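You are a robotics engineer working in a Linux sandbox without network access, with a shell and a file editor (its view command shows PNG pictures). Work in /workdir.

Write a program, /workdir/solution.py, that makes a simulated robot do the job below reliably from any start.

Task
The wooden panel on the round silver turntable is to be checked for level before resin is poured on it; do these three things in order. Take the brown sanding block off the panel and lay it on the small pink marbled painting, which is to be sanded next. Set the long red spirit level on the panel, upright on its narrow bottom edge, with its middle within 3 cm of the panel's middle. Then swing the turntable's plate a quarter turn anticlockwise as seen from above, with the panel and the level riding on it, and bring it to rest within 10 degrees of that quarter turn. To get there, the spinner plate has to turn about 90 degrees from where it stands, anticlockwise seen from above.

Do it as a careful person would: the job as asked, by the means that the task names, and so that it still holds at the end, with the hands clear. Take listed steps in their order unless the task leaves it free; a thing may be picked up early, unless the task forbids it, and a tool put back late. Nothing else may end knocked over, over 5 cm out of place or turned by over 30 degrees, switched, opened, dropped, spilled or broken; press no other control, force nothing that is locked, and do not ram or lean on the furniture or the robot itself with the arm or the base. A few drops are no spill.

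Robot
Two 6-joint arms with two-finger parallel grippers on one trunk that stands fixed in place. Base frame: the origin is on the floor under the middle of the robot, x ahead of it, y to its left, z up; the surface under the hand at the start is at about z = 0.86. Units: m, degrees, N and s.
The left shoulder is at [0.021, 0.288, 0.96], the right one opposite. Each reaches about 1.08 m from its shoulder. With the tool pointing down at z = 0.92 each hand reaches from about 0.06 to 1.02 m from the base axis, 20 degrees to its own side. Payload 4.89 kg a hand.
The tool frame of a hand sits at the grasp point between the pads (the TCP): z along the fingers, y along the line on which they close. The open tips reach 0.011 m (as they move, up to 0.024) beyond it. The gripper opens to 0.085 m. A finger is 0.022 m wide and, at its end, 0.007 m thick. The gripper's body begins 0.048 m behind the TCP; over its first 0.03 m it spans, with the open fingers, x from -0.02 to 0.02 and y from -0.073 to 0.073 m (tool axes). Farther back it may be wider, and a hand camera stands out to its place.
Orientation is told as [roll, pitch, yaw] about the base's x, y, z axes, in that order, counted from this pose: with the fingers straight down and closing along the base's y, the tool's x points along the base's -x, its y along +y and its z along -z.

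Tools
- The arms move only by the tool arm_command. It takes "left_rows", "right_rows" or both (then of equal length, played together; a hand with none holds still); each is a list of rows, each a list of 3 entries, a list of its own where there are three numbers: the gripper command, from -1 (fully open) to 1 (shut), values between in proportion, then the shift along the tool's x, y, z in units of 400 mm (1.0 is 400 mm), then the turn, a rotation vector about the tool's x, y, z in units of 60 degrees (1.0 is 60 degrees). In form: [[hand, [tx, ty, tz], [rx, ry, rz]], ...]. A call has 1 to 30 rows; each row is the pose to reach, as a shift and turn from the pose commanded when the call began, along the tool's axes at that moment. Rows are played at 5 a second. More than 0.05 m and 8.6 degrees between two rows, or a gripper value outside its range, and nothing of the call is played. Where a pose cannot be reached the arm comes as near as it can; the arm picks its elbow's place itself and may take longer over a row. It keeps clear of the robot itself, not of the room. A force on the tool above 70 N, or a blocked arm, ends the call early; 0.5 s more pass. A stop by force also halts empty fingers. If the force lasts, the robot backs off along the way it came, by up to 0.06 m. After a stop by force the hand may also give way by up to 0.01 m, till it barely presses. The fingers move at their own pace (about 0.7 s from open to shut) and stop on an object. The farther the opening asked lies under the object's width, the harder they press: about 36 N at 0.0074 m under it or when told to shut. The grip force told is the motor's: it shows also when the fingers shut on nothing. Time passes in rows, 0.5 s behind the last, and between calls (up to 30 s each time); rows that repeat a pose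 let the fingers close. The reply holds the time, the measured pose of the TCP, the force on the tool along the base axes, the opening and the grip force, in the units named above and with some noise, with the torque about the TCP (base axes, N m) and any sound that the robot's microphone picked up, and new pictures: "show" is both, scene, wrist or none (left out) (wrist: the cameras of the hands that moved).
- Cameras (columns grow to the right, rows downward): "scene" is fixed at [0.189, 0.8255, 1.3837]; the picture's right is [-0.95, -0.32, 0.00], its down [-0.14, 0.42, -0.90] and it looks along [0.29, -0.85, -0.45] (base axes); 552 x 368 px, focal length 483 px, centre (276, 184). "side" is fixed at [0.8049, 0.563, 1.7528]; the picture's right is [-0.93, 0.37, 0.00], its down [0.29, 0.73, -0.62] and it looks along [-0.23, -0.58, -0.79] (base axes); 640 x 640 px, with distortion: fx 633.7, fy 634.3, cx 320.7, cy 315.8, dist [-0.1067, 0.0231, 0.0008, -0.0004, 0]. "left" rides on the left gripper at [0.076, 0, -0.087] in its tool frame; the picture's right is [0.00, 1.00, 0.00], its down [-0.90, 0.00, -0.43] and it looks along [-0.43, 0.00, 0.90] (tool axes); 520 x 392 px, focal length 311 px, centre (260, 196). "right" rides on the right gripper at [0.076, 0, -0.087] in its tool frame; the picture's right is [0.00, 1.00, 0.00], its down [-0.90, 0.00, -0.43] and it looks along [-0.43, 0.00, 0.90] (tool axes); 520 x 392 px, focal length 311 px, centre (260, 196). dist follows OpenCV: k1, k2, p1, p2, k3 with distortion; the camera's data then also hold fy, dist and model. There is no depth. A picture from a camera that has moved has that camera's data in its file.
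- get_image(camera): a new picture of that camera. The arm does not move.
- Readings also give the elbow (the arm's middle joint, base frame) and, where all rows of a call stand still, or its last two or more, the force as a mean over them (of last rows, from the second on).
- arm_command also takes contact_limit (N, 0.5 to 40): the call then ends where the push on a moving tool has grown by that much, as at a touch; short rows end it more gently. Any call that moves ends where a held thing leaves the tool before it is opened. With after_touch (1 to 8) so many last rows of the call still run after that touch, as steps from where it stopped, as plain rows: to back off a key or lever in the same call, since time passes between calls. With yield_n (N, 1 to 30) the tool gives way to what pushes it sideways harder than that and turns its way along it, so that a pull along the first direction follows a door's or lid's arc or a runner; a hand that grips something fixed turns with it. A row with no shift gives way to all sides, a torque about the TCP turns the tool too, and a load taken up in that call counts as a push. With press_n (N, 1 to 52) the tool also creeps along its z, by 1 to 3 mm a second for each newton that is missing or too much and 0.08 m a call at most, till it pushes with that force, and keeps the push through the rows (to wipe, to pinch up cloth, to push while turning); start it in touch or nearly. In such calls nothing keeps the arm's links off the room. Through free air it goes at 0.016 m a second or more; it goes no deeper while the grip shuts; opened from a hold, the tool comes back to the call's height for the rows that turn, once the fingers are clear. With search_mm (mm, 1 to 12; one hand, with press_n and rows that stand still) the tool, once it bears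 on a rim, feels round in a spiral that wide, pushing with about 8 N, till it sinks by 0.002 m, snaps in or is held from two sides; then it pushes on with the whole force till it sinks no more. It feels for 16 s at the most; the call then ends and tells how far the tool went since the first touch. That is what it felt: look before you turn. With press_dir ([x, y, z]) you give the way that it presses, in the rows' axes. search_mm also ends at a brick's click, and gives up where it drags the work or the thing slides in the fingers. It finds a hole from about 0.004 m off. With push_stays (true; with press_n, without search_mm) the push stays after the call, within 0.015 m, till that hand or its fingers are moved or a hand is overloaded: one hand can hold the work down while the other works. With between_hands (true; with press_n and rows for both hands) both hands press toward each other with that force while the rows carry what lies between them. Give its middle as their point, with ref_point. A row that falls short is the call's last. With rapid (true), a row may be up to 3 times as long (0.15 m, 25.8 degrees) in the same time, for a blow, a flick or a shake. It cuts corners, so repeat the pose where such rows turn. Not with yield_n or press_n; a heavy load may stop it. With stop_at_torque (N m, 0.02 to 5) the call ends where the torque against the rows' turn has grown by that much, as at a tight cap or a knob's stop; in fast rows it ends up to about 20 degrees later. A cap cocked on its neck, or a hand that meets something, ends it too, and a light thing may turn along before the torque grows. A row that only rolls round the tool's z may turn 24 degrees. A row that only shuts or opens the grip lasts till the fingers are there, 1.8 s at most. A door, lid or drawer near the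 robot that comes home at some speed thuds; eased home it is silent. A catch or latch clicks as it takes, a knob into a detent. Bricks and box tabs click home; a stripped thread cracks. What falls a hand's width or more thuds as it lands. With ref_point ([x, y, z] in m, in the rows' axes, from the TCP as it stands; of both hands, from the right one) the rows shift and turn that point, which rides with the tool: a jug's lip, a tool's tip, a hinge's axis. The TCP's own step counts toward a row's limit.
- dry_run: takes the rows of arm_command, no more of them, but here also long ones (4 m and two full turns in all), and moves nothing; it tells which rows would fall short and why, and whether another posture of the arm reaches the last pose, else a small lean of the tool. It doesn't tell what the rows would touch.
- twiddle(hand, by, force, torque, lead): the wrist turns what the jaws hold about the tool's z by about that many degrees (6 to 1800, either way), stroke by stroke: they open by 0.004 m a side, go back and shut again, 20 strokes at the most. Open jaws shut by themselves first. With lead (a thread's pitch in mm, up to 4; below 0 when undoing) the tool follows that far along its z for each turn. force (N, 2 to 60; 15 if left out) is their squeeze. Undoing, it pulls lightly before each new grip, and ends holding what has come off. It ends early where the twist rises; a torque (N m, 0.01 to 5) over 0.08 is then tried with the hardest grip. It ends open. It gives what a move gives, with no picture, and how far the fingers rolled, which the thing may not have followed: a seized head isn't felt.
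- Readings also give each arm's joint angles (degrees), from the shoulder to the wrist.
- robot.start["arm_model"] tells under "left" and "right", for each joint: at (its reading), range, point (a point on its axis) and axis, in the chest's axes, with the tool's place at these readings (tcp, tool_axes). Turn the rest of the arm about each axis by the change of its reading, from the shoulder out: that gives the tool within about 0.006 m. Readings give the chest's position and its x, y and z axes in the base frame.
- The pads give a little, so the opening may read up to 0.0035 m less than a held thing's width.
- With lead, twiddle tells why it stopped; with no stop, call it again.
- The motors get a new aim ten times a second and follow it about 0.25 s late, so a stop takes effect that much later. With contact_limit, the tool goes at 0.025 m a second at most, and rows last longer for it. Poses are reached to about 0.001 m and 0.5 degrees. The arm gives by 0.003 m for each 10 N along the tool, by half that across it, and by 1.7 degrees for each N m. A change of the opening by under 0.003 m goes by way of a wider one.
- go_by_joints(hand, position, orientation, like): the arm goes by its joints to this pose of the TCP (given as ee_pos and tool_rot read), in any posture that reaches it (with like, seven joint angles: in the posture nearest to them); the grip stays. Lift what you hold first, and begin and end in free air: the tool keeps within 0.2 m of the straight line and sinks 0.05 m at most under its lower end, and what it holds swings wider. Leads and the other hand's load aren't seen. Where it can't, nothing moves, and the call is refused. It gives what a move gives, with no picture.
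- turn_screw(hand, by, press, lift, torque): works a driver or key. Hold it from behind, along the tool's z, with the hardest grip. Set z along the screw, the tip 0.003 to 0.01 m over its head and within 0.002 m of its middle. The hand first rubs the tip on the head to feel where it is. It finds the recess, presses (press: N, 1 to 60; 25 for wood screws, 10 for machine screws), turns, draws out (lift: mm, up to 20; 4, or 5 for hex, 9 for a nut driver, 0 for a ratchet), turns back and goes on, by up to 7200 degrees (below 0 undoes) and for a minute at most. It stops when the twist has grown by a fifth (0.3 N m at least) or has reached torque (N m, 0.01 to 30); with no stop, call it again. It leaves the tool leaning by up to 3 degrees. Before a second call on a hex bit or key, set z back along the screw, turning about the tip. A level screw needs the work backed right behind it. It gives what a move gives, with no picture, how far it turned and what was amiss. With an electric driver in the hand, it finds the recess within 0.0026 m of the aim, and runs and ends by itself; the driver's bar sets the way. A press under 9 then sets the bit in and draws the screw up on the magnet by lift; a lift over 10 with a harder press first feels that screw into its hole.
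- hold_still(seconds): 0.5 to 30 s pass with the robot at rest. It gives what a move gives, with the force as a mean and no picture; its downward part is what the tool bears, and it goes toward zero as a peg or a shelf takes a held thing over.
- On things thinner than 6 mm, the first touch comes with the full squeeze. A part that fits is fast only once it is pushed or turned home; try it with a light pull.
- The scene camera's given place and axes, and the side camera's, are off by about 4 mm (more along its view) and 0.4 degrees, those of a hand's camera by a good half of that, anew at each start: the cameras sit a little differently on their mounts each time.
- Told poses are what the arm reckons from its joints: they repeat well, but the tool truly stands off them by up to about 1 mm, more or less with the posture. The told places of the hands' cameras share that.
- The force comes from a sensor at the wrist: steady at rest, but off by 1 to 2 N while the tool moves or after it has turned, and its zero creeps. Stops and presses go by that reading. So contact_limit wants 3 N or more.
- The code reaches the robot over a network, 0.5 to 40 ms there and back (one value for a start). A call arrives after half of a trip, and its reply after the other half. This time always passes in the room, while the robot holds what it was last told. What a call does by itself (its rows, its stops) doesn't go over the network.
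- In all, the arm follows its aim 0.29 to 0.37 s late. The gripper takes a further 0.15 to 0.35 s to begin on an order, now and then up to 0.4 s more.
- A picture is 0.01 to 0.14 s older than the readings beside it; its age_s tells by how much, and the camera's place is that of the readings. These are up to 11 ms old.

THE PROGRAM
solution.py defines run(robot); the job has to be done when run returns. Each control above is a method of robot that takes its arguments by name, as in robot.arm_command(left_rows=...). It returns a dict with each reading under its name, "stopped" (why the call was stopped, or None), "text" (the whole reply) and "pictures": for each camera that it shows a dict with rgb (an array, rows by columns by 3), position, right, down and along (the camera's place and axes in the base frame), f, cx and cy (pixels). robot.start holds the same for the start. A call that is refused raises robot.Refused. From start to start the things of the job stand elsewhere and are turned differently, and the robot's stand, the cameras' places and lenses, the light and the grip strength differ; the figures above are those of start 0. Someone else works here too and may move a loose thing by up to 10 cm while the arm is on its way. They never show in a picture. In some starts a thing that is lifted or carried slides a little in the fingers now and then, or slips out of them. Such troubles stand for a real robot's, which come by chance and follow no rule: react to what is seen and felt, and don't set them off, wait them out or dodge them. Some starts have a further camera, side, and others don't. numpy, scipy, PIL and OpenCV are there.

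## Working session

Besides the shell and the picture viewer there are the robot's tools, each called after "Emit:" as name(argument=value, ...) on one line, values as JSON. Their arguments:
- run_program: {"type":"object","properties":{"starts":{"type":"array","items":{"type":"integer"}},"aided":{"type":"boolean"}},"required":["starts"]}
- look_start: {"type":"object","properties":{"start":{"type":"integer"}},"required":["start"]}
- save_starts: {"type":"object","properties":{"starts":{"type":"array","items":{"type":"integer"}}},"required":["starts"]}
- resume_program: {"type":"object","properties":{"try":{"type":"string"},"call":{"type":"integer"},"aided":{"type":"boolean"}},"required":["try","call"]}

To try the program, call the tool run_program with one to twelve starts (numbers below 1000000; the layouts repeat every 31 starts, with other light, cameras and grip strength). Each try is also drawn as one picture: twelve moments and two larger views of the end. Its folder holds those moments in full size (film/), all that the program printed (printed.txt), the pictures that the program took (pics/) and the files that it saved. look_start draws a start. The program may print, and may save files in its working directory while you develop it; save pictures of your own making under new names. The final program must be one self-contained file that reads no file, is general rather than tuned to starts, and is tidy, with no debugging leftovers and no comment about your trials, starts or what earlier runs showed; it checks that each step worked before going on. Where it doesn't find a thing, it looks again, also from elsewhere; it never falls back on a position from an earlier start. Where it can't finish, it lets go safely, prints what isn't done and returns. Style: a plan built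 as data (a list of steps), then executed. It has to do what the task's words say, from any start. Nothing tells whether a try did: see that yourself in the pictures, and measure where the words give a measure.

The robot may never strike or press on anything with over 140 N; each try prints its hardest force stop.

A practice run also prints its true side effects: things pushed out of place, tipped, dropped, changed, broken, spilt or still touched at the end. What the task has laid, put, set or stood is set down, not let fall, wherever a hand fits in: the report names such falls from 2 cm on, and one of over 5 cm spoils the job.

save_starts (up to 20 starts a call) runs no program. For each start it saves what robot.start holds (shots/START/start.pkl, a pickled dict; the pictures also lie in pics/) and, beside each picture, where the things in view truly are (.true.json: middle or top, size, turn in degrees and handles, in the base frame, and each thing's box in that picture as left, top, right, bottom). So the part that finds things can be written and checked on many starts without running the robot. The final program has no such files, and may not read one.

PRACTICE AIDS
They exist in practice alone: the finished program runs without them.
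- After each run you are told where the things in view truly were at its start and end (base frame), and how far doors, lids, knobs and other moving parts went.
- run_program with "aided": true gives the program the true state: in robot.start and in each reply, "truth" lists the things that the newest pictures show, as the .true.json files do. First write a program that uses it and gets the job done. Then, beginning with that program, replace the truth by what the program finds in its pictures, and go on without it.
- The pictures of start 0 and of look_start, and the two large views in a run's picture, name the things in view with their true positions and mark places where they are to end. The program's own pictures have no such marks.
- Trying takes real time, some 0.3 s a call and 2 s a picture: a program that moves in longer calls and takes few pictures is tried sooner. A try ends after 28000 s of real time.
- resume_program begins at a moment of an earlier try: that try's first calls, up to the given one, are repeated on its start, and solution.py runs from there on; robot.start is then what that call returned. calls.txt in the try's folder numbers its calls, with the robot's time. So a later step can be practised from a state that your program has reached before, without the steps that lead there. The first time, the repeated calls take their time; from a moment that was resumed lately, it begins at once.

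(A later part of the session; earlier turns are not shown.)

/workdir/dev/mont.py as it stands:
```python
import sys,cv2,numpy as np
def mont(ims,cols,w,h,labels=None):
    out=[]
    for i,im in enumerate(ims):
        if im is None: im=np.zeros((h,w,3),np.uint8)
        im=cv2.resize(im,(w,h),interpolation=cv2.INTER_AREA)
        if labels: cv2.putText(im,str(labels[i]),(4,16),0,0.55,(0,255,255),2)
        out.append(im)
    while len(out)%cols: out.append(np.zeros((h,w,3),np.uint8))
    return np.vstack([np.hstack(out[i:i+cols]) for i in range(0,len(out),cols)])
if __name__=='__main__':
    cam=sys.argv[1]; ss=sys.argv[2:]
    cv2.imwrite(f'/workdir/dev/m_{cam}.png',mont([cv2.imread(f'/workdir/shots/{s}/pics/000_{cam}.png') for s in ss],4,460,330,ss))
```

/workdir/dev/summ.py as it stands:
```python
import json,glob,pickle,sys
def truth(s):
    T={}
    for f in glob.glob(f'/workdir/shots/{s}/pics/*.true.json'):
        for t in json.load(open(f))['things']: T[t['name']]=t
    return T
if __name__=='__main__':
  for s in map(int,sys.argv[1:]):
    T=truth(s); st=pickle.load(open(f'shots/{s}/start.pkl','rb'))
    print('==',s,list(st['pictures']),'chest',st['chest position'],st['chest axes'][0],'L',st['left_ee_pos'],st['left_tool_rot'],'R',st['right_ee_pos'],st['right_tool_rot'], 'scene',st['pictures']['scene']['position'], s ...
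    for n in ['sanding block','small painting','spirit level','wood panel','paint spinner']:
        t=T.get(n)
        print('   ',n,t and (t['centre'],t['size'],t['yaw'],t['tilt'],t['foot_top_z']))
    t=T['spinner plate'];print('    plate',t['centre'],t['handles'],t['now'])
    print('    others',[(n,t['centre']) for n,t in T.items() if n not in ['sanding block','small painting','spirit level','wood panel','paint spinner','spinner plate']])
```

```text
truly, at the end (base frame, m): sanding block middle [0.618, 0.096, 0.893], turned -135.0 degrees; small painting middle [0.616, 0.096, 0.869], turned 1.0 degrees; spirit level middle [0.652, -0.189, 0.968], turned -71.0 degrees; wood panel middle [0.65, -0.19, 0.933], turned -71.0 degrees; spinner plate middle [0.65, -0.19, 0.918], turned to 89.3 degrees (shut 0.0, open 360.0); paint spinner middle [0.65, -0.19, 0.885], turned -160.0 degrees; masking tape middle [0.51, -0.47, 0.872], turned -90.0 degrees
truly, parts that move: spinner plate turns from 0 (shut) to 360 (open) degrees: 0 at the start, 0 to 89.3 on the way, 89.3 at the end; bottle warmer dial turns from 0 (shut) to 90 (open) degrees: 0 at the start, 0 to 0 on the way, 0 at the end
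right_moment: [0.21, -0.26, 0.05]
right_width: 0.0
right_finger_force: 15.3
right_joint angles: [10.8, 36.9, 0.0, 69.4, 106.3, 90.1, -99.1]
right_elbow: [0.3098, -0.3651, 1.3001]
right joints allow a turn about the tool's z of: [270.0, -70.0]
chest position: [-0.0, 0.0, 0.96]
chest axes: [[1.0, 0.0, 0.0001], [0.0, 1.0, 0.0], [-0.0001, 0.0, 1.0]]
31 turn off 80.4 [0.7533, -0.1519, 0.9644] [0.2, 0.2, 109.8] F [-2.6, -0.1, 0.0] M [0.15, -0.33, 0.07] 0.0 20.4 None [] [("right joints allow a turn about the tool's z of", [270.0, -70.0])]
32 turn away 82.5 [0.7534, -0.1526, 1.1474] [-0.2, 0.2, 109.8] F [-2.4, -0.1, 0.2] M [0.14, -0.31, 0.1] 0.0 19.9 None [] [("right joints allow a turn about the tool's z of", [270.0, -70.0])]
33 end 87.2 [0.6199, -0.1908, 1.1886] [0.0, 9.9, 20.2] F [0.6, -0.1, -0.1] M [0.02, 0.1, 0.0] 0.0 20.2 None [] [("right joints allow a turn about the tool's z of", [180.0, -160.0])]
34 img None None None F None M None None None None [] [('taken', '')]
taken ['stopped', 'text', 'taken', 'truth', 'pictures']
{'stopped': None, 'text': 'right hand would fall short: row 2 (row 2: joint 3 at its end (1 is at the shoulder); short by 0.457 m and 0.0 degrees; no clear posture reaches the last pose from here)', 'right hand would fall short': 'row 2 (row 2: joint 3 at its end (1 is at the shoulder); short by 0.457 m and 0.0 degrees; no clear posture reaches the last pose from here)', 'truth': [{'name': 'sanding block', 'centre': [0.618, 0.096, 0.893], 'size': [0.11, 0.062, 0.03], 'yaw': -135.0, 'tilt': 0, 'foot_top_z': [0.878, 0.908]}, {'name': 'small painting', 'centre': [0.616, 0.096, 0.869], 'size': [0.2, 0.2, 0.018], 'yaw': 1.0, 'tilt': 0, 'foot_top_z': [0.86, 0.878]}, {'name': 'spirit level', 'centre': [0.652, -0.189, 0.968], 'size': [0.45, 0.022, 0.052], 'yaw':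 -71.0, 'tilt': 0, 'foot_top_z': [0.942, 0.994]}, {'name': 'wood panel', 'centre': [0.65, -0.19, 0.933], 'size': [0.2, 0.15, 0.018], 'yaw': -71.0, 'tilt': 0, 'foot_top_z': [0.924, 0.942]}, {'name': 'spinner plate', 'centre': [0.65, -0.19, 0.918], 'handles': [[0.525, -0.234, 0.918]], 'moves': 'turns', 'axis': [0.0, 0.0, 1.0], 'pivot': [0.65, -0.19, 0.86], 'now': 89.3, 'shut_open': [0.0, 360.0]}, {'name': 'paint spinner', 'centre': [0.65, -0.19, 0.885], 'size': [0.18, 0.18, 0.05], 'yaw': -160.0, 'tilt': 0, 'foot_top_z': [0.86, 0.91]}, {'name': 'masking tape', 'centre': [0.51, -0.47, 0.872], 'size': [0.112, 0.112, 0.025], 'yaw': -90.0, 'tilt': 0, 'foot_top_z': [0.86, 0.885]}], 'pictures': {}}

start 10: the program ran to its end; ended at 85 s after 35 calls; force stops 0; side effects: none; picture: runs/003_start10/film.png
truly, at the start (base frame, m): sanding block middle [0.65, -0.19, 0.957], turned -90.0 degrees; small painting middle [0.652, 0.134, 0.869], turned -91.0 degrees; spirit level middle [0.455, 0.071, 0.886], turned -90.0 degrees; wood panel middle [0.65, -0.19, 0.933], turned -160.0 degrees; spinner plate middle [0.65, -0.19, 0.918], turned to 0.0 degrees (shut 0.0, open 360.0); paint spinner middle [0.65, -0.19, 0.885], turned -160.0 degrees; bottle warmer dial middle [0.541, 0.338, 0.891], turned to 0.0 degrees (shut 0.0, open 90.0); masking tape middle [0.51, -0.47, 0.872], turned -90.0 degrees; bottle warmer middle [0.63, 0.4, 0.902], turned -90.0 degrees
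truly, at the end (base frame, m): sanding block middle [0.651, 0.134, 0.893], turned -135.0 degrees; small painting middle [0.652, 0.134, 0.869], turned -91.0 degrees; spirit level middle [0.65, -0.191, 0.968], turned -69.0 degrees; wood panel middle [0.65, -0.19, 0.933], turned -68.0 degrees; spinner plate middle [0.65, -0.19, 0.918], turned to 91.6 degrees (shut 0.0, open 360.0); paint spinner middle [0.65, -0.19, 0.885], turned -160.0 degrees; masking tape middle [0.51, -0.47, 0.872], turned -90.0 degrees
truly, parts that move: spinner plate turns from 0 (shut) to 360 (open) degrees: 0 at the start, 0 to 91.6 on the way, 91.6 at the end; bottle warmer dial turns from 0 (shut) to 90 (open) degrees: 0 at the start, 0 to 0 on the way, 0 at the end
, 70.0, 106.8, 90.0, -100.1]
right_elbow: [0.3081, -0.3649, 1.3011]
right joints allow a turn about the tool's z of: [270.0, -70.0]
chest position: [-0.0001, -0.0001, 0.9599]
chest axes: [[1.0, 0.0, 0.0002], [0.0, 1.0, 0.0], [-0.0002, 0.0, 1.0]]
31 turn off 77.9 [0.7521, -0.1496, 0.9645] [-0.1, 0.0, 111.4] F [2.1, -0.9, -0.8] M [0.11, 0.34, -0.06] 0.0 28.1 None [('panel', [0.65, -0.19, 0.933], -68.0, 0, None), ('plate', [0.65, -0.19, 0.918], None, None, 91.6)] [("right joints allow a turn about the tool's z of", [270.0, -70.0])]
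32 turn away 80.0 [0.7515, -0.1492, 1.1477] [0.0, 0.3, 111.0] F [1.8, -0.7, -0.9] M [0.07, 0.3, -0.07] 0.0 27.7 None [] [("right joints allow a turn about the tool's z of", [270.0, -70.0])]
33 end 84.7 [0.6208, -0.19, 1.1879] [0.3, 10.1, 19.9] F [-0.3, -0.7, 0.0] M [0.07, -0.05, -0.02] 0.0 28.2 None [] [("right joints allow a turn about the tool's z of", [180.0, -160.0])]
34 img None None None F None M None None None None [] [('taken', '')]
taken ['stopped', 'text', 'taken', 'truth', 'pictures']
{'stopped': None, 'text': 'right hand would fall short: row 2 (row 2: joint 3 at its end (1 is at the shoulder); short by 0.457 m and 0.0 degrees; no clear posture reaches the last pose from here)', 'right hand would fall short': 'row 2 (row 2: joint 3 at its end (1 is at the shoulder); short by 0.457 m and 0.0 degrees; no clear posture reaches the last pose from here)', 'truth': [{'name': 'sanding block', 'centre': [0.651, 0.134, 0.893], 'size': [0.11, 0.062, 0.03], 'yaw': -135.0, 'tilt': 0, 'foot_top_z': [0.878, 0.908]}, {'name': 'small painting', 'centre': [0.652, 0.134, 0.869], 'size': [0.2, 0.2, 0.018], 'yaw': -91.0, 'tilt': 0, 'foot_top_z': [0.86, 0.878]}, {'name': 'spirit level', 'centre': [0.65, -0.191, 0.968], 'size': [0.45, 0.022, 0.052], 'yaw': -69.0, 'tilt': 0, 'foot_top_z': [0.942, 0.994]}, {'name': 'wood panel', 'centre': [0.65, -0.19, 0.933], 'size': [0.2, 0.15, 0.018], 'yaw': -68.0, 'tilt': 0, 'foot_top_z': [0.924, 0.942]}, {'name': 'spinner plate', 'centre': [0.65, -0.19, 0.918], 'handles': [[0.527, -0.239, 0.918]], 'moves': 'turns', 'axis': [0.0, 0.0, 1.0], 'pivot': [0.65, -0.19, 0.86], 'now': 91.6, 'shut_open': [0.0, 360.0]}, {'name': 'paint spinner', 'centre': [0.65, -0.19, 0.885], 'size': [0.18, 0.18, 0.05], 'yaw': -160.0, 'tilt': 0, 'foot_top_z': [0.86, 0.91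]}, {'name': 'masking tape', 'centre': [0.51, -0.47, 0.872], 'size': [0.112, 0.112, 0.025], 'yaw': -90.0, 'tilt': 0, 'foot_top_z': [0.86, 0.885]}], 'pictures': {}}

start 11: the program ran to its end; ended at 85 s after 35 calls; force stops 0; side effects: none; picture: runs/003_start11/film.png
truly, at the start (base frame, m): sanding block middle [0.6, -0.19, 0.957], turned -90.0 degrees; small painting middle [0.577, 0.113, 0.869], turned -68.0 degrees; spirit level middle [0.395, 0.112, 0.886], turned -90.0 degrees; wood panel middle [0.6, -0.19, 0.933], turned -160.0 degrees; spinner plate middle [0.6, -0.19, 0.918], turned to 0.0 degrees (shut 0.0, open 360.0); bottle warmer dial middle [0.491, 0.338, 0.891], turned to 0.0 degrees (shut 0.0, open 90.0); paint spinner middle [0.6, -0.19, 0.885], turned -160.0 degrees; bottle warmer middle [0.58, 0.4, 0.902], turned -90.0 degrees; bottle warmer plug middle [0.838, 0.31, 1.03], turned -90.0 degrees; bottle warmer cord middle [0.776, 0.33, 0.894]; masking tape middle [0.46, -0.47, 0.872], turned -90.0 degrees; charm mould middle [0.405, 0.52, 0.869], turned -90.0 degrees
truly, at the end (base frame, m): sanding block middle [0.578, 0.113, 0.893], turned -135.0 degrees; small painting middle [0.577, 0.113, 0.869], turned -68.0 degrees; spirit level middle [0.394, 0.111, 0.886], turned -90.0 degrees; wood panel middle [0.6, -0.19, 0.933], turned -72.0 degrees; spinner plate middle [0.6, -0.19, 0.918], turned to 88.1 degrees (shut 0.0, open 360.0); paint spinner middle [0.6, -0.19, 0.885], turned -160.0 degrees; masking tape middle [0.46, -0.47, 0.872], turned -90.0 degrees
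truly, parts that move: spinner plate turns from 0 (shut) to 360 (open) degrees: 0 at the start, -1.9 to 88.1 on the way, 88.1 at the end; bottle warmer dial turns from 0 (shut) to 90 (open) degrees: 0 at the start, 0 to 0 on the way, 0 at the end
ight_finger_force: 22.8
right_joint angles: [11.1, 30.7, 0.0, 79.4, 110.0, 90.0, -96.6]
right_elbow: [0.2721, -0.3709, 1.3249]
right joints allow a turn about the tool's z of: [270.0, -70.0]
chest position: [-0.0002, 0.0002, 0.96]
chest axes: [[1.0, 0.0, 0.0002], [0.0, 1.0, 0.0], [-0.0002, 0.0, 1.0]]
31 turn off 78.6 [0.7051, -0.1559, 0.9645] [0.3, -0.1, 107.7] F [0.6, -2.6, -0.8] M [0.35, 0.06, 0.02] 0.0 23.6 None [('plate', [0.6, -0.19, 0.918], None, None, 88.1)] [("right joints allow a turn about the tool's z of", [270.0, -70.0])]
32 turn away 80.6 [0.7039, -0.1567, 1.1482] [0.0, -0.1, 107.7] F [0.1, -2.1, -0.8] M [0.28, 0.0, 0.02] 0.0 24.4 None [] [("right joints allow a turn about the tool's z of", [270.0, -70.0])]
33 end 85.1 [0.5699, -0.1901, 1.1881] [-0.1, 9.9, 20.1] F [0.1, -0.4, 0.0] M [0.06, 0.02, -0.02] 0.0 23.9 None [] [("right joints allow a turn about the tool's z of", [180.0, -160.0])]
34 img None None None F None M None None None None [] [('taken', '')]
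taken ['stopped', 'text', 'taken', 'truth', 'pictures']
{'stopped': None, 'text': 'right hand would fall short: row 2 (row 2: joint 3 at its end (1 is at the shoulder); short by 0.405 m and 0.0 degrees; no clear posture reaches the last pose from here)', 'right hand would fall short': 'row 2 (row 2: joint 3 at its end (1 is at the shoulder); short by 0.405 m and 0.0 degrees; no clear posture reaches the last pose from here)', 'truth': [{'name': 'sanding block', 'centre': [0.578, 0.113, 0.893], 'size': [0.11, 0.062, 0.03], 'yaw': -135.0, 'tilt': 0, 'foot_top_z': [0.878, 0.908]}, {'name': 'small painting', 'centre': [0.577, 0.113, 0.869], 'size': [0.2, 0.2, 0.018], 'yaw': -68.0, 'tilt': 0, 'foot_top_z': [0.86, 0.878]}, {'name': 'spirit level', 'centre': [0.394, 0.111, 0.886], 'size': [0.45, 0.022, 0.052], 'yaw': -90.0, 'tilt': 0, 'foot_top_z': [0.86, 0.912]}, {'name': 'wood panel', 'centre': [0.6, -0.19, 0.933], 'size': [0.2, 0.15, 0.018], 'yaw': -72.0, 'tilt': 0, 'foot_top_z': [0.924, 0.942]}, {'name': 'spinner plate', 'centre': [0.6, -0.19, 0.918], 'handles': [[0.474, -0.231, 0.918]], 'moves': 'turns', 'axis': [0.0, 0.0, 1.0], 'pivot': [0.6, -0.19, 0.86], 'now': 88.1, 'shut_open': [0.0, 360.0]}, {'name': 'paint spinner', 'centre': [0.6, -0.19, 0.885], 'size': [0.18, 0.18, 0.05], 'yaw': -160.0, 'tilt': 0, 'foot_top_z': [0.86, 0.91]}, {'name': 'masking tape', 'centre': [0.46, -0.47, 0.872], 'size': [0.112, 0.112, 0.025], 'yaw': -90.0, 'tilt': 0, 'foot_top_z': [0.86, 0.885]}], 'pictures': {}}

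start 12: the program ran to its end; ended at 86 s after 35 calls; force stops 0; side effects: none; picture: runs/003_start12/film.png
truly, at the start (base frame, m): sanding block middle [0.65, -0.24, 0.957], turned -90.0 degrees; small painting middle [0.763, 0.048, 0.869], turned -2.0 degrees; spirit level middle [0.515, 0.158, 0.886], turned -90.0 degrees; wood panel middle [0.65, -0.24, 0.933], turned -160.0 degrees; spinner plate middle [0.65, -0.24, 0.918], turned to 0.0 degrees (shut 0.0, open 360.0); bottle warmer dial middle [0.541, 0.288, 0.891], turned to 0.0 degrees (shut 0.0, open 90.0); paint spinner middle [0.65, -0.24, 0.885], turned -160.0 degrees; bottle warmer middle [0.63, 0.35, 0.902], turned -90.0 degrees; masking tape middle [0.51, -0.52, 0.872], turned -90.0 degrees
truly, at the end (base frame, m): sanding block middle [0.762, 0.048, 0.893], turned -135.0 degrees; small painting middle [0.763, 0.048, 0.869], turned -2.0 degrees; spirit level middle [0.65, -0.24, 0.968], turned -70.0 degrees; wood panel middle [0.65, -0.24, 0.933], turned -71.0 degrees; spinner plate middle [0.65, -0.24, 0.918], turned to 89.4 degrees (shut 0.0, open 360.0); paint spinner middle [0.65, -0.24, 0.885], turned -160.0 degrees; masking tape middle [0.51, -0.52, 0.872], turned -90.0 degrees
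truly, parts that move: spinner plate turns from 0 (shut) to 360 (open) degrees: 0 at the start, 0 to 89.6 on the way, 89.4 at the end; bottle warmer dial turns from 0 (shut) to 90 (open) degrees: 0 at the start, 0 to 0 on the way, 0 at the end
, 73.1, 107.6, 90.1, -103.0]
right_elbow: [0.299, -0.3852, 1.309]
right joints allow a turn about the tool's z of: [270.0, -70.0]
chest position: [-0.0002, 0.0001, 0.9601]
chest axes: [[1.0, 0.0, 0.0002], [0.0, 1.0, 0.0], [-0.0002, 0.0, 1.0]]
31 turn off 79.0 [0.7529, -0.2026, 0.9644] [0.3, 0.1, 109.7] F [-0.5, 1.7, -2.0] M [-0.24, -0.02, 0.03] 0.0 29.6 None [('panel', [0.65, -0.24, 0.933], -71.0, 0, None), ('plate', [0.65, -0.24, 0.918], None, None, 89.4)] [("right joints allow a turn about the tool's z of", [270.0, -70.0])]
32 turn away 81.0 [0.753, -0.204, 1.1467] [-0.1, -0.3, 109.7] F [-0.9, 2.7, -2.5] M [-0.36, -0.07, 0.02] 0.0 29.6 None [] [("right joints allow a turn about the tool's z of", [270.0, -70.0])]
33 end 85.7 [0.6208, -0.2404, 1.1882] [0.0, 10.1, 20.1] F [-0.4, -0.1, -0.2] M [0.03, -0.06, -0.01] 0.0 29.1 None [] [("right joints allow a turn about the tool's z of", [190.0, -160.0])]
34 img None None None F None M None None None None [] [('taken', '')]
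taken ['stopped', 'text', 'taken', 'truth', 'pictures']
{'stopped': None, 'text': 'right hand would fall short: row 2 (row 2: joint 3 at its end (1 is at the shoulder); short by 0.439 m and 0.0 degrees; no clear posture reaches the last pose from here)', 'right hand would fall short': 'row 2 (row 2: joint 3 at its end (1 is at the shoulder); short by 0.439 m and 0.0 degrees; no clear posture reaches the last pose from here)', 'truth': [{'name': 'sanding block', 'centre': [0.762, 0.048, 0.893], 'size': [0.11, 0.062, 0.03], 'yaw': -135.0, 'tilt': 0, 'foot_top_z': [0.878, 0.908]}, {'name': 'small painting', 'centre': [0.763, 0.048, 0.869], 'size': [0.2, 0.2, 0.018], 'yaw': -2.0, 'tilt': 0, 'foot_top_z': [0.86, 0.878]}, {'name': 'spirit level', 'centre': [0.65, -0.24, 0.968], 'size': [0.45, 0.022, 0.052], 'yaw': -70.0, 'tilt': 0, 'foot_top_z': [0.942, 0.994]}, {'name': 'wood panel', 'centre': [0.65, -0.24, 0.933], 'size': [0.2, 0.15, 0.018], 'yaw': -71.0, 'tilt': 0, 'foot_top_z': [0.924, 0.942]}, {'name': 'spinner plate', 'centre': [0.65, -0.24, 0.918], 'handles': [[0.525, -0.284, 0.918]], 'moves': 'turns', 'axis': [0.0, 0.0, 1.0], 'pivot': [0.65, -0.24, 0.86], 'now': 89.4, 'shut_open': [0.0, 360.0]}, {'name': 'paint spinner', 'centre': [0.65, -0.24, 0.885], 'size': [0.18, 0.18, 0.05], 'yaw': -160.0, 'tilt': 0, 'foot_top_z': [0.86, 0.91]}, {'name': 'masking tape', 'centre': [0.51, -0.52, 0.872], 'size': [0.112, 0.112, 0.025], 'yaw': -90.0, 'tilt': 0, 'foot_top_z': [0.86, 0.885]}], 'pictures': {}}
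```

```bash
cd /workdir; f(){ grep -E "^($2) " runs/003_start$1/printed.txt | sed -E 's/\[?\("right joints.*//; s/\(.left_mean force[^)]*\),//' | cut -c1-330; echo; }; f 3 '19|20|21'; f 11 '19|20'; f 1 '8|9|10|11|12'; grep -hE "^[0-9]+ (block|level) (lift|over|low)" runs/003_start*/printed.txt | grep -oE "'(block|level)', \[[^]]*\], [-0-9.]+, ([2-9]|[1-9][0-9])" ; grep -h "level grip" runs/003*/printed.txt | grep -oE "0\.02[0-9]* [0-9.]+ None" | tr '\n' ';'; grep -h "block set" runs/003_start2/printed.txt | cut -c100-600
```

```text
19 level grip 48.8 [0.5182, 0.1149, 0.8925] [0.1, 0.0, 89.9] F [1.5, -0.1, 0.7] M [0.01, 0.08, 0.01] 0.0218 36.6 None [('level', [0.517, 0.115, 0.886], -90.0, 0, None)] [ ('right_mean force', [1.13, -0.05, 0.56]), 
20 level lift 51.1 [0.5176, 0.1147, 0.9879] [0.2, 0.0, 89.9] F [-0.2, -0.3, 0.2] M [0.04, -0.03, 0.02] 0.0 26.9 stopped in row 8 (right hand): the held thing left the tool; the commanded pose is now the measured one [('level', [0.518, 0.114, 0.886], -90.0, 0, None)] 
21 level over 56.8 [0.7005, -0.2398, 0.988] [-0.1, -0.1, 19.9] F [1.5, -0.2, 1.1] M [0.02, 0.16, 0.02] 0.0 26.9 None [] 

19 level grip 46.2 [0.3948, 0.1116, 0.8917] [-0.2, 0.2, 90.3] F [0.3, 0.4, 0.7] M [-0.08, 0.05, 0.01] 0.0221 32.4 None [] [ ('right_mean force', [0.07, 0.13, 0.51]), 
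20 level lift 48.7 [0.3956, 0.1117, 0.9902] [0.0, 0.0, 89.8] F [0.3, 0.4, 0.3] M [-0.06, 0.05, 0.02] 0.0 26.7 stopped in row 8 (right hand): the held thing left the tool; the commanded pose is now the measured one [('level', [0.394, 0.111, 0.886], -90.0, 0, None)] 

8 block grip 20.5 [0.6419, -0.1378, 0.9662] [-0.2, -15.0, 90.0] F [0.3, -0.1, -0.1] M [0.04, 0.08, 0.02] 0.0628 36.6 None [] [ ('right_mean force', [0.21, -0.23, 0.07]), 
9 block lift 21.4 [0.6417, -0.1375, 0.9907] [-0.2, -15.0, 90.0] F [-0.5, -0.6, -0.7] M [0.12, -0.05, -0.02] 0.0628 36.5 None [('block', [0.642, -0.138, 0.982], -92.0, 0, None)] 
10 block over 25.4 [0.6982, 0.1871, 0.9911] [0.2, -15.0, 45.1] F [1.3, -1.0, -0.8] M [0.22, 0.16, 0.07] 0.0512 0.1 None [('block', [0.699, 0.187, 0.893], -135.0, 0, None)] 
11 block low 26.4 [0.697, 0.1871, 0.9815] [0.1, -15.2, 45.1] F [-0.3, -0.5, 0.4] M [0.11, 0.0, 0.02] 0.0 30.2 stopped in row 3 (right hand): the held thing left the tool; the commanded pose is now the measured one [] 
12 block set 32.2 [0.6978, 0.1871, 0.9336] [0.2, -15.0, 45.1] F [-0.2, -0.5, 1.5] M [0.06, 0.01, 0.02] 0.0 28.6 stopped in row 26 (right hand): the force on the tool changed by as much as was asked; the commanded pose now lies on the row's line, as far along as the tool got [('block', [0.699, 0.187, 0.892], -135.0, 0, None)] 

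0.022 37.2 None;0.0221 37.8 None;0.0221 32.4 None;0.022 36.9 None;0.0221 40.8 None;0.0218 36.6 None;0.0221 34.1 None;0.022 43.7 None;0.022 30.5 None;0.0221 34.4 None;0.0221 34.7 None;0.0221 25.0 None;01] 0.0619 40.8 stopped in row 5 (right hand): the force on the tool changed by as much as was asked; the commanded pose now lies on the row's line, as far along as the tool got [] [("right joints allow a turn about the tool's z of", [180.0, -160.0]), ('stopped in row 5 (right hand)', "the force on the tool changed by as much as was asked; the commanded pose now lies on the row's line, as far along as the tool got")]
```

```bash
cd /workdir; f(){ grep -E "^($2) " runs/003_start$1/printed.txt | sed -E 's/\[?\("(right|left) joints.*//; s/\(.left_mean force[^)]*\),//; s/ F .* M [^]]*\]//' | cut -c1-250; echo; }; f 1 '1|2|3|4|5|6|7'; python3 - <<'E'
import pickle,numpy as np
for s in range(1,13):
    L=pickle.load(open(f'runs/003_start{s}/log.pkl','rb'))
    prev={}
    out=[]
    for tag,r in L:
        for t in r['truth']:
            n=t['name']; c=np.array(t['centre'])
            held = (n=='sanding block' and tag in('block lift','block over','block low','block set')) or (n=='spirit level' and tag in ('level lift','level over','level set'))
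            if held: out.append(f"{tag}: {np.round((c-r['right_ee_pos'])*1000).astype(int).tolist()} t{t['tilt']}")
            elif n in prev and np.linalg.norm(c-prev[n])>.004: out.append(f"MOVED {n} {tag} {np.round(c-prev[n],3)}")
            prev[n]=c
    print(s,' | '.join(o.replace('block ','b').replace('level ','l') for o in out))
E
f 2 '11|12|13'; grep -ih "sound\|thud" runs/003*/printed.txt | cut -c1-50 | head
```

```text
1 park 3.5 [0.5366, -0.1621, 1.1015] [0.0, -0.1, -0.1] 0.0853 0.0 None [] 
2 survey1 5.1 [0.5596, -0.2003, 1.2197] [-0.1, 5.1, 0.0] 0.0853 0.1 None [] 
3 survey2 8.2 [0.5396, 0.0992, 1.2381] [0.4, 9.4, 0.0] 0.0853 0.0 None [] [('right hand out of reach, approached as far as the arm can', 'row 12 (row 12: joint 3 at its end (1 is at the shoulder); short by 0.016 m and 1.0 degrees)'), 
4 block high 12.9 [0.6008, -0.1405, 1.1069] [0.1, -15.0, 89.8] 0.0853 0.1 None [] 
5 block hover 14.3 [0.6001, -0.1401, 1.0171] [-0.2, -15.0, 90.5] 0.0853 0.1 None [('block', [0.641, -0.138, 0.957], -92.0, 0, None)] 
6 block hover2 15.4 [0.641, -0.1377, 1.017] [0.3, -14.9, 89.9] 0.0853 0.0 None [('block', [0.642, -0.138, 0.957], -92.0, 0, None)] 
7 block down 18.2 [0.6419, -0.1378, 0.9659] [-0.2, -15.0, 90.0] 0.0853 0.0 None [] 

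1 MOVED sanding bbhover [0.041 0.002 0.   ] | blift: [0, -1, -9] t0 | bover: [1, 0, -98] t0 | blow: [2, 0, -89] t0 | bset: [1, 0, -42] t0 | MOVED sanding bbopen [ 0.005 -0.005  0.001] | llift: [0, 0, -6] t0 | lover: [-1, 0, -18] t0 | lset: [0, 0, -18] t0
2 blift: [0, -1, -9] t1 | bover: [0, 0, -9] t1 | blow: [0, -1, -28] t0 | bset: [0, -1, -23] t0 | llift: [-1, 0, -6] t0 | lover: [0, 0, -11] t0 | lset: [0, 0, -11] t0
3 blift: [-1, 0, -9] t1 | bover: [-1, 0, -9] t1 | blow: [-1, 0, -9] t0 | bset: [-1, 0, -9] t0 | llift: [0, -1, -102] t0 | lover: [-182, 354, -102] t0 | lset: [-182, 354, -81] t0
4 MOVED sanding bbhover [0.03 0.   0.  ] | blift: [0, 1, -9] t0 | bover: [2, 0, -10] t1 | blow: [2, 0, -10] t0 | bset: [2, 1, -9] t0 | llift: [1, -1, -5] t0 | lover: [1, -1, -5] t0 | lset: [1, -1, -6] t0
5 blift: [-1, 0, -9] t0 | bover: [-1, 0, -9] t0 | blow: [-1, 0, -10] t0 | bset: [-1, 0, -8] t0 | llift: [0, 0, -6] t0 | lover: [-1, 1, -7] t0 | lover: [-1, 0, -6] t0 | lset: [-1, 1, -6] t0
6 blift: [0, 0, -8] t0 | bover: [0, 0, -8] t0 | blow: [0, 0, -9] t0 | bset: [0, 0, -8] t0 | llift: [0, 0, -6] t0 | lover: [0, 0, -6] t0 | lset: [0, -1, -6] t0
7 blift: [0, 0, -9] t0 | bover: [1, -1, -9] t0 | blow: [1, 0, -9] t0 | bset: [1, 0, -10] t0 | llift: [1, 0, -6] t0 | lover: [0, 0, -6] t0 | lset: [0, 0, -7] t0
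8 blift: [0, 0, -34] t0 | bover: [0, 0, -34] t0 | blow: [0, 0, -34] t0 | bset: [0, 0, -34] t0 | llift: [0, -1, -6] t1 | lover: [0, 0, -10] t0 | lset: [-1, 0, -10] t0
9 blift: [0, 0, -9] t0 | bover: [2, -1, -10] t1 | blow: [1, 0, -9] t0 | bset: [2, 0, -10] t0 | llift: [1, 0, -6] t1 | lover: [1, -1, -6] t0 | lset: [1, -1, -6] t0
10 blift: [0, 0, -9] t1 | bover: [-1, 0, -9] t0 | blow: [-1, 0, -9] t0 | bset: [-1, 0, -9] t0 | llift: [-1, 0, -6] t0 | lover: [-1, 0, -6] t1 | lset: [-1, 0, -6] t0
11 blift: [1, 0, -10] t1 | bover: [1, -1, -10] t1 | blow: [1, 0, -9] t0 | bset: [1, 0, -9] t0 | llift: [-2, -1, -104] t0 | lover: [-206, 301, -104] t0 | lset: [-206, 301, -80] t0
12 blift: [1, 0, -9] t0 | bover: [0, 0, -9] t1 | blow: [0, 0, -8] t1 | bset: [-1, 0, -9] t1 | llift: [0, 0, -6] t1 | lover: [0, 0, -9] t0 | lset: [0, 0, -10] t0
11 block low 26.8 [0.6662, 0.1792, 0.9215] [0.0, -14.9, 45.0] 0.0619 4.1 None [('block', [0.666, 0.178, 0.893], -135.0, 0, None)] 
12 block set 28.2 [0.666, 0.1792, 0.9165] [0.0, -14.9, 45.0] 0.0619 40.8 stopped in row 5 (right hand): the force on the tool changed by as much as was asked; the commanded pose now lies on the row's line, as far along as the tool got [] 
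13 block open 29.9 [0.666, 0.1792, 0.9165] [0.0, -14.9, 45.0] 0.0853 0.1 None [] [ ('right_mean force', [0.1, 0.51, -0.58]), 
```

```bash
cd /workdir; cat > dev/show.py <<'E'
import sys,pickle,cv2
sys.path.insert(0,'/workdir/dev')
from mont import mont
L=pickle.load(open(sys.argv[1]+'/log.pkl','rb'))
tags=sys.argv[2].split(',')
ims=[(t,r['pictures']['right']['rgb'][...,::-1].copy()) for t,r in L if t in tags]
cv2.imwrite('/workdir/dev/z.png',mont([i for t,i in ims],4,390,294,[t for t,i in ims]))
E
python3 dev/show.py runs/003_start8 "survey1,survey2,block high,block hover,block grip,block lift,block over,block away,level high,level hover,level lift,level over,level set,level away,level check,end"
```

```text
(no output)
```

View /workdir/dev/z.png

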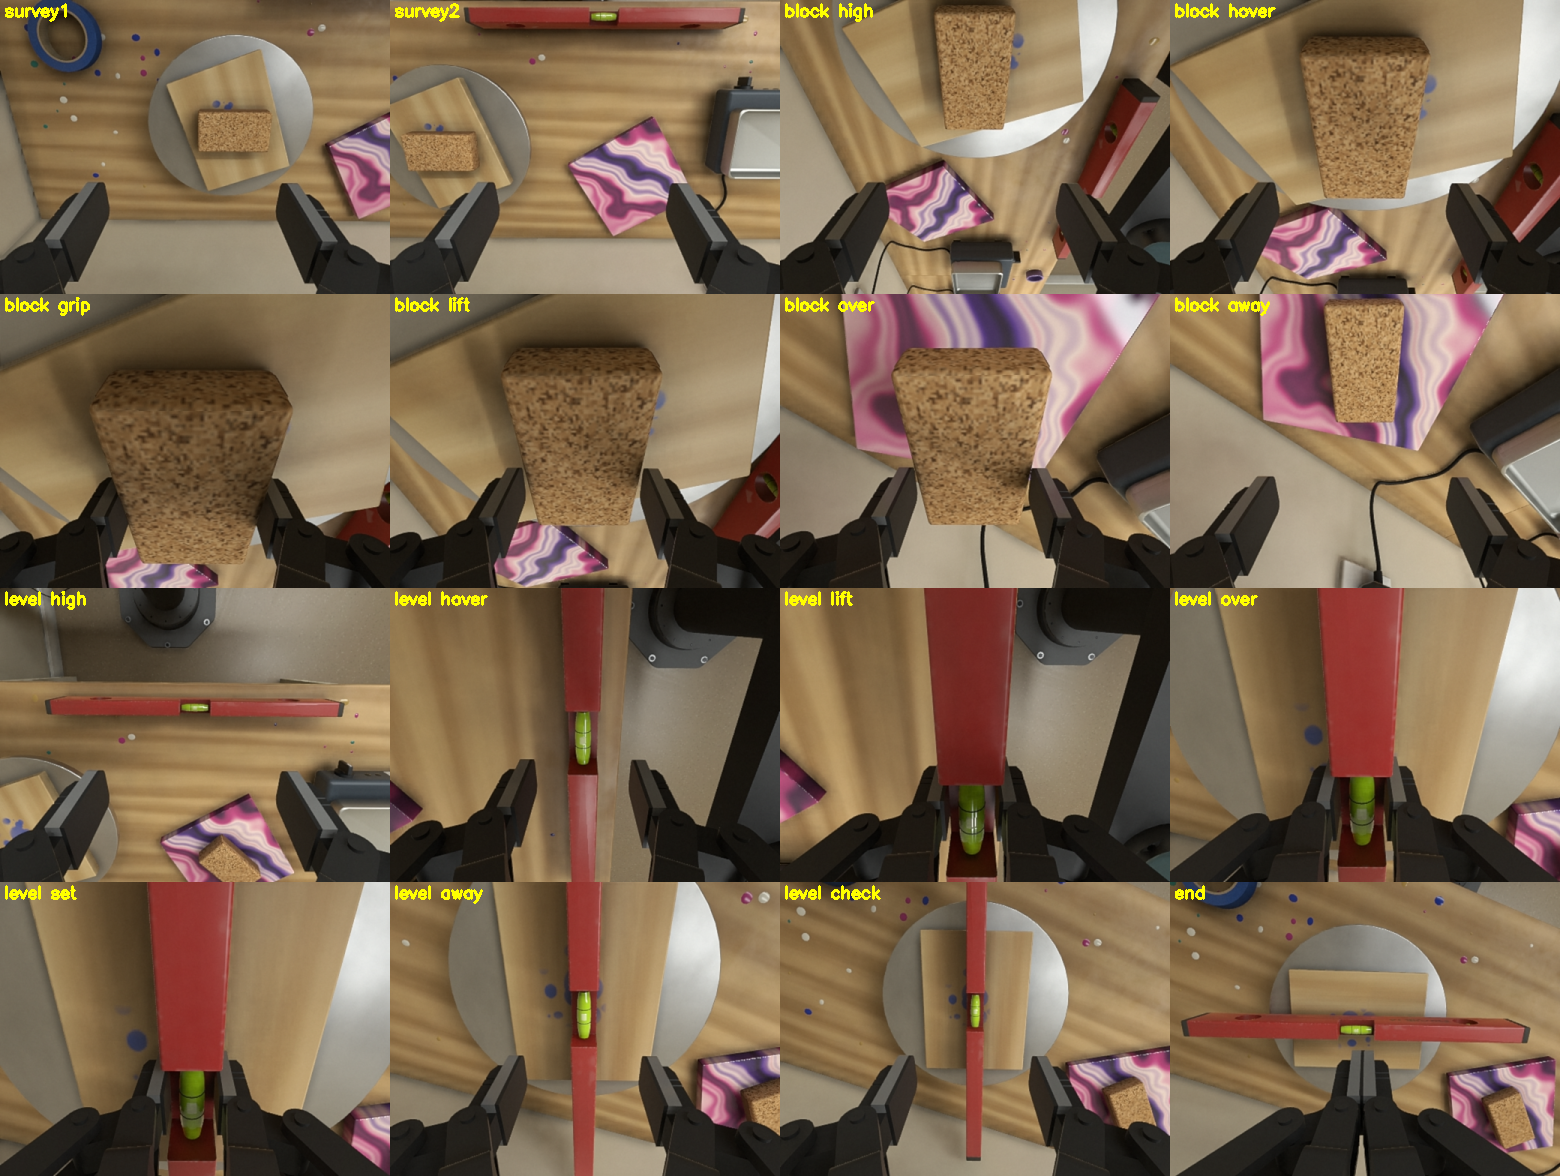

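```bash
cd /workdir; cat > dev/lab.py <<'E'
import numpy as np,cv2,pickle,glob,itertools,sys
sys.path.insert(0,'/workdir/dev')
from summ import truth
def proj(p,X):
    d=np.asarray(X)-p['position']; z=d@p['along']; x=d@p['right']/z; y=d@p['down']/z
    if 'dist' in p:
        k1,k2,p1,p2,k3=p['dist']; r=x*x+y*y; f=1+k1*r+k2*r*r+k3*r**3
        x,y=x*f+2*p1*x*y+p2*(r+2*x*x),y*f+p1*(r+2*y*y)+2*p2*x*y
    return np.stack([p['cx']+p['f']*x-.5,p['cy']+p.get('fy',p['f'])*y-.5],-1),z
def pts(t):
    if t['name']=='spinner plate':
        a=np.linspace(0,6.283,60); return np.array([[.14*np.cos(b),.14*np.sin(b),z] for b in a for z in(-.006,.006)])+t['centre']
    a=np.radians(t['yaw']);R=np.array([[np.cos(a),-np.sin(a),0],[np.sin(a),np.cos(a),0],[0,0,1]])
    return np.array(list(itertools.product((-.5,.5),repeat=3)))*t['size']@R.T+t['centre']
ORDER=['table','masking tape','bottle warmer','small painting','spinner plate','wood panel','sanding block','spirit level']
def labels(p,T):
    L=np.zeros(p['rgb'].shape[:2],np.uint8); c=T['spinner plate']['centre']
    T=dict(T); T['table']=dict(name='table',centre=[c[0],c[1]+.1,.86],size=[.46,.8,0],yaw=0)
    for i,n in enumerate(ORDER):
        if n not in T: continue
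        uv,z=proj(p,pts(T[n]))
        if z.min()<.01: continue
        cv2.fillConvexPoly(L,cv2.convexHull((uv*16).astype(np.int32)),i+1,shift=4)
    return L
def starts():
    for d in sorted(glob.glob('/workdir/shots/*'),key=lambda d:int(d.split('/')[-1])):
        s=int(d.split('/')[-1]); yield s,pickle.load(open(d+'/start.pkl','rb')),truth(s)
def logs(pat='00[23]_start*'):
    for d in sorted(glob.glob('/workdir/runs/'+pat),key=lambda d:int(d.split('start')[-1])):
        T={}
        for tag,r in pickle.load(open(d+'/log.pkl','rb')):
            T={**T,**{t['name']:t for t in r['truth']}}
            yield int(d.split('start')[-1]),tag,r,T
E
cat > dev/stat.py <<'E'
from lab import *
cols=[(0,160,255),(255,0,0),(90,90,90),(255,0,255),(255,255,255),(0,255,255),(0,255,0),(0,0,255)]
pan=[]
for cams in (['right','left'],['scene','side']):
  im=np.zeros((700,700,3),np.uint8)
  for s,st,T in starts():
    for c in cams:
        p=st['pictures'][c]; L=labels(p,T); rgb=cv2.GaussianBlur(p['rgb'].astype(np.float32),(0,0),.8)+4
        if c in('left','right'): L[235:]=0
        u=np.log(rgb[...,0]/rgb[...,1]); v=np.log(rgb[...,2]/rgb[...,1])
        m=L==1; u0,v0=np.median(u[m]),np.median(v[m])
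        e=lambda i:cv2.erode((L==i).astype(np.uint8),np.ones((7,7)))>0
        if c=='right': print(s,c,'table %.2f %.2f'%(u0,v0),*['%s %.2f %.2f %d'%(ORDER[i-1].split()[-1],np.median(u[e(i)])-u0,np.median(v[e(i)])-v0,np.median(rgb[...,1][e(i)])) for i in(5,6,7)])
        for i in range(1,9):
            m=e(i)
            if m.sum()<30: continue
            k=np.random.randint(0,m.sum(),300)
            x=np.clip(((u[m][k]-u0+1)*250).astype(int),0,699);y=np.clip(((2-(v[m][k]-v0))*250).astype(int),0,699)
            im[y,x]=cols[i-1]
  for t in np.arange(-1,2.1,.5):
    cv2.line(im,(int((t+1)*250),0),(int((t+1)*250),699),(60,60,60)); cv2.line(im,(0,int((2-t)*250)),(699,int((2-t)*250)),(60,60,60))
    cv2.putText(im,str(t),(int((t+1)*250),690),0,.4,(255,255,255)); cv2.putText(im,str(t),(0,int((2-t)*250)),0,.4,(255,255,255))
  pan.append(im)
cv2.imwrite('/workdir/dev/z.png',np.hstack(pan))
E
mv dev/stat.py dev/cstat.py; python3 dev/cstat.py
```

```text
numpy/_core/fromnumeric.py:3860: RuntimeWarning: Mean of empty slice.
  return _methods._mean(a, axis=axis, dtype=dtype,
numpy/_core/_methods.py:144: RuntimeWarning: invalid value encountered in divide
  ret = ret.dtype.type(ret / rcount)
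Traceback (most recent call last):
  File "/workdir/dev/cstat.py", line 13, in <module>
    if c=='right': print(s,c,'table %.2f %.2f'%(u0,v0),*['%s %.2f %.2f %d'%(ORDER[i-1].split()[-1],np.median(u[e(i)])-u0,np.median(v[e(i)])-v0,np.median(rgb[...,1][e(i)])) for i in(5,6,7)])
                                                         ~~~~~~~~~~~~~~~~~^~~~~~~~~~~~~~~~~~~~~~~~~~~~~~~~~~~~~~~~~~~~~~~~~~~~~~~~~~~~~~~~~~~~~~~~~~~~~~~~~~~~~~~~~~~~~~~~~
ValueError: cannot convert float NaN to integer
```

View /workdir/dev/z.png

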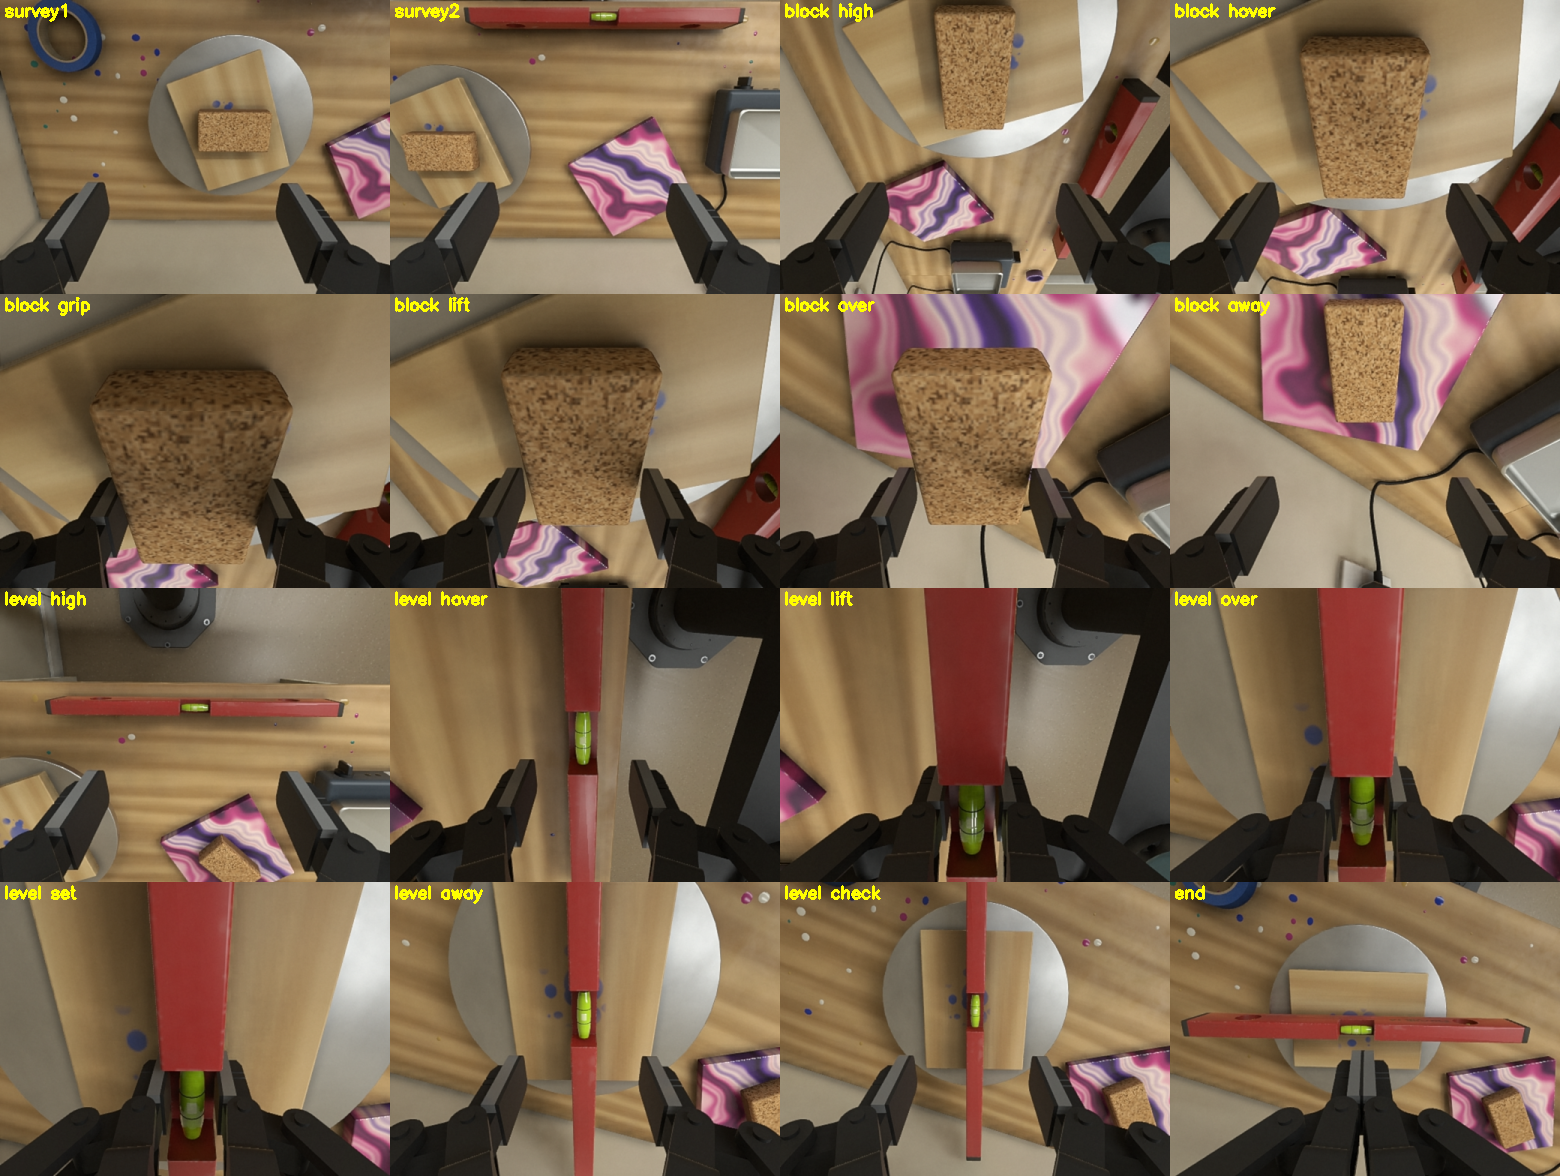

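Emit:
save_starts(starts=[31,32,33,34,35,36,37,38,39,40,41,42,43,44,45,46,47,48,49,50])

```text
shots/31: start.pkl, pics/000_scene.true.json, pics/000_right.true.json, pics/000_left.true.json, pics/000_side.true.json
shots/32: start.pkl, pics/000_scene.true.json, pics/000_right.true.json, pics/000_left.true.json, pics/000_side.true.json
shots/33: start.pkl, pics/000_scene.true.json, pics/000_right.true.json, pics/000_left.true.json, pics/000_side.true.json
shots/34: start.pkl, pics/000_scene.true.json, pics/000_right.true.json, pics/000_left.true.json, pics/000_side.true.json
shots/35: start.pkl, pics/000_scene.true.json, pics/000_right.true.json, pics/000_left.true.json, pics/000_side.true.json
shots/36: start.pkl, pics/000_scene.true.json, pics/000_right.true.json, pics/000_left.true.json, pics/000_side.true.json
shots/37: start.pkl, pics/000_scene.true.json, pics/000_right.true.json, pics/000_left.true.json, pics/000_side.true.json
shots/38: start.pkl, pics/000_scene.true.json, pics/000_right.true.json, pics/000_left.true.json, pics/000_side.true.json
shots/39: start.pkl, pics/000_scene.true.json, pics/000_right.true.json, pics/000_left.true.json, pics/000_side.true.json
shots/40: start.pkl, pics/000_scene.true.json, pics/000_right.true.json, pics/000_left.true.json, pics/000_side.true.json
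shots/41: start.pkl, pics/000_scene.true.json, pics/000_right.true.json, pics/000_left.true.json, pics/000_side.true.json
shots/42: start.pkl, pics/000_scene.true.json, pics/000_right.true.json, pics/000_left.true.json, pics/000_side.true.json
shots/43: start.pkl, pics/000_scene.true.json, pics/000_right.true.json, pics/000_left.true.json, pics/000_side.true.json
shots/44: start.pkl, pics/000_scene.true.json, pics/000_right.true.json, pics/000_left.true.json, pics/000_side.true.json
shots/45: start.pkl, pics/000_scene.true.json, pics/000_right.true.json, pics/000_left.true.json, pics/000_side.true.json
shots/46: start.pkl, pics/000_scene.true.json, pics/000_right.true.json, pics/000_left.true.json, pics/000_side.true.json
shots/47: start.pkl, pics/000_scene.true.json, pics/000_right.true.json, pics/000_left.true.json, pics/000_side.true.json
shots/48: start.pkl, pics/000_scene.true.json, pics/000_right.true.json, pics/000_left.true.json, pics/000_side.true.json
shots/49: start.pkl, pics/000_scene.true.json, pics/000_right.true.json, pics/000_left.true.json, pics/000_side.true.json
shots/50: start.pkl, pics/000_scene.true.json, pics/000_right.true.json, pics/000_left.true.json, pics/000_side.true.json
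```

```bash
cd /workdir; sed -i "s/%.2f %.2f %d'/%.2f %.2f %.0f'/; s/L\[235:\]=0/L[235:,:160]=0; L[235:,360:]=0/; s/if c=='right':/if c=='right' and s%2==0:/" dev/cstat.py; python3 dev/cstat.py 2>&1
```

```text
0 right table 0.24 -0.38 plate -0.14 0.27 108 panel -0.03 0.02 133 block 0.05 -0.03 119
2 right table 0.29 -0.44 plate -0.16 0.26 106 panel -0.04 0.01 129 block 0.05 -0.04 113
4 right table 0.26 -0.44 plate -0.16 0.27 130 panel -0.04 0.02 154 block 0.04 -0.04 134
6 right table 0.20 -0.36 plate -0.17 0.29 144 panel -0.04 0.01 154 block 0.05 -0.04 134
8 right table 0.22 -0.42 plate -0.17 0.30 109 panel -0.05 0.05 125 block 0.05 -0.03 108
10 right table 0.24 -0.39 plate -0.16 0.29 130 panel -0.04 0.02 161 block 0.04 -0.03 147
12 right table 0.18 -0.32 plate -0.15 0.28 123 panel -0.03 0.01 151 block 0.04 -0.03 138
14 right table 0.25 -0.44 plate -0.16 0.27 117 panel -0.05 0.02 141 block 0.04 -0.03 122
16 right table 0.24 -0.44 plate -0.17 0.28 100 panel -0.04 0.01 112 block 0.06 -0.05 97
18 right table 0.25 -0.48 plate -0.13 0.26 119 panel -0.04 0.02 148 block 0.05 -0.03 129
32 right table 0.28 -0.45 plate -0.17 0.28 129 panel -0.04 0.01 146 block 0.05 -0.04 128
34 right table 0.29 -0.46 plate -0.15 0.27 93 panel -0.05 0.01 117 block 0.05 -0.03 101
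36 right table 0.21 -0.40 plate -0.16 0.28 99 panel -0.04 0.01 118 block 0.06 -0.04 101
38 right table 0.24 -0.40 plate -0.17 0.28 139 panel -0.05 0.02 148 block 0.05 -0.04 126
40 right table 0.25 -0.44 plate -0.17 0.28 119 panel -0.04 0.01 131 block 0.05 -0.05 112
42 right table 0.22 -0.31 plate -0.17 0.28 119 panel -0.04 0.01 139 block 0.05 -0.04 116
44 right table 0.21 -0.41 plate -0.16 0.30 130 panel -0.04 0.03 140 block 0.05 -0.04 120
46 right table 0.26 -0.41 plate -0.16 0.28 120 panel -0.04 0.01 142 block 0.05 -0.04 125
48 right table 0.20 -0.38 plate -0.16 0.28 112 panel -0.04 0.02 135 block 0.05 -0.04 118
50 right table 0.23 -0.34 plate -0.17 0.27 105 panel -0.04 0.00 127 block 0.05 -0.04 110
```

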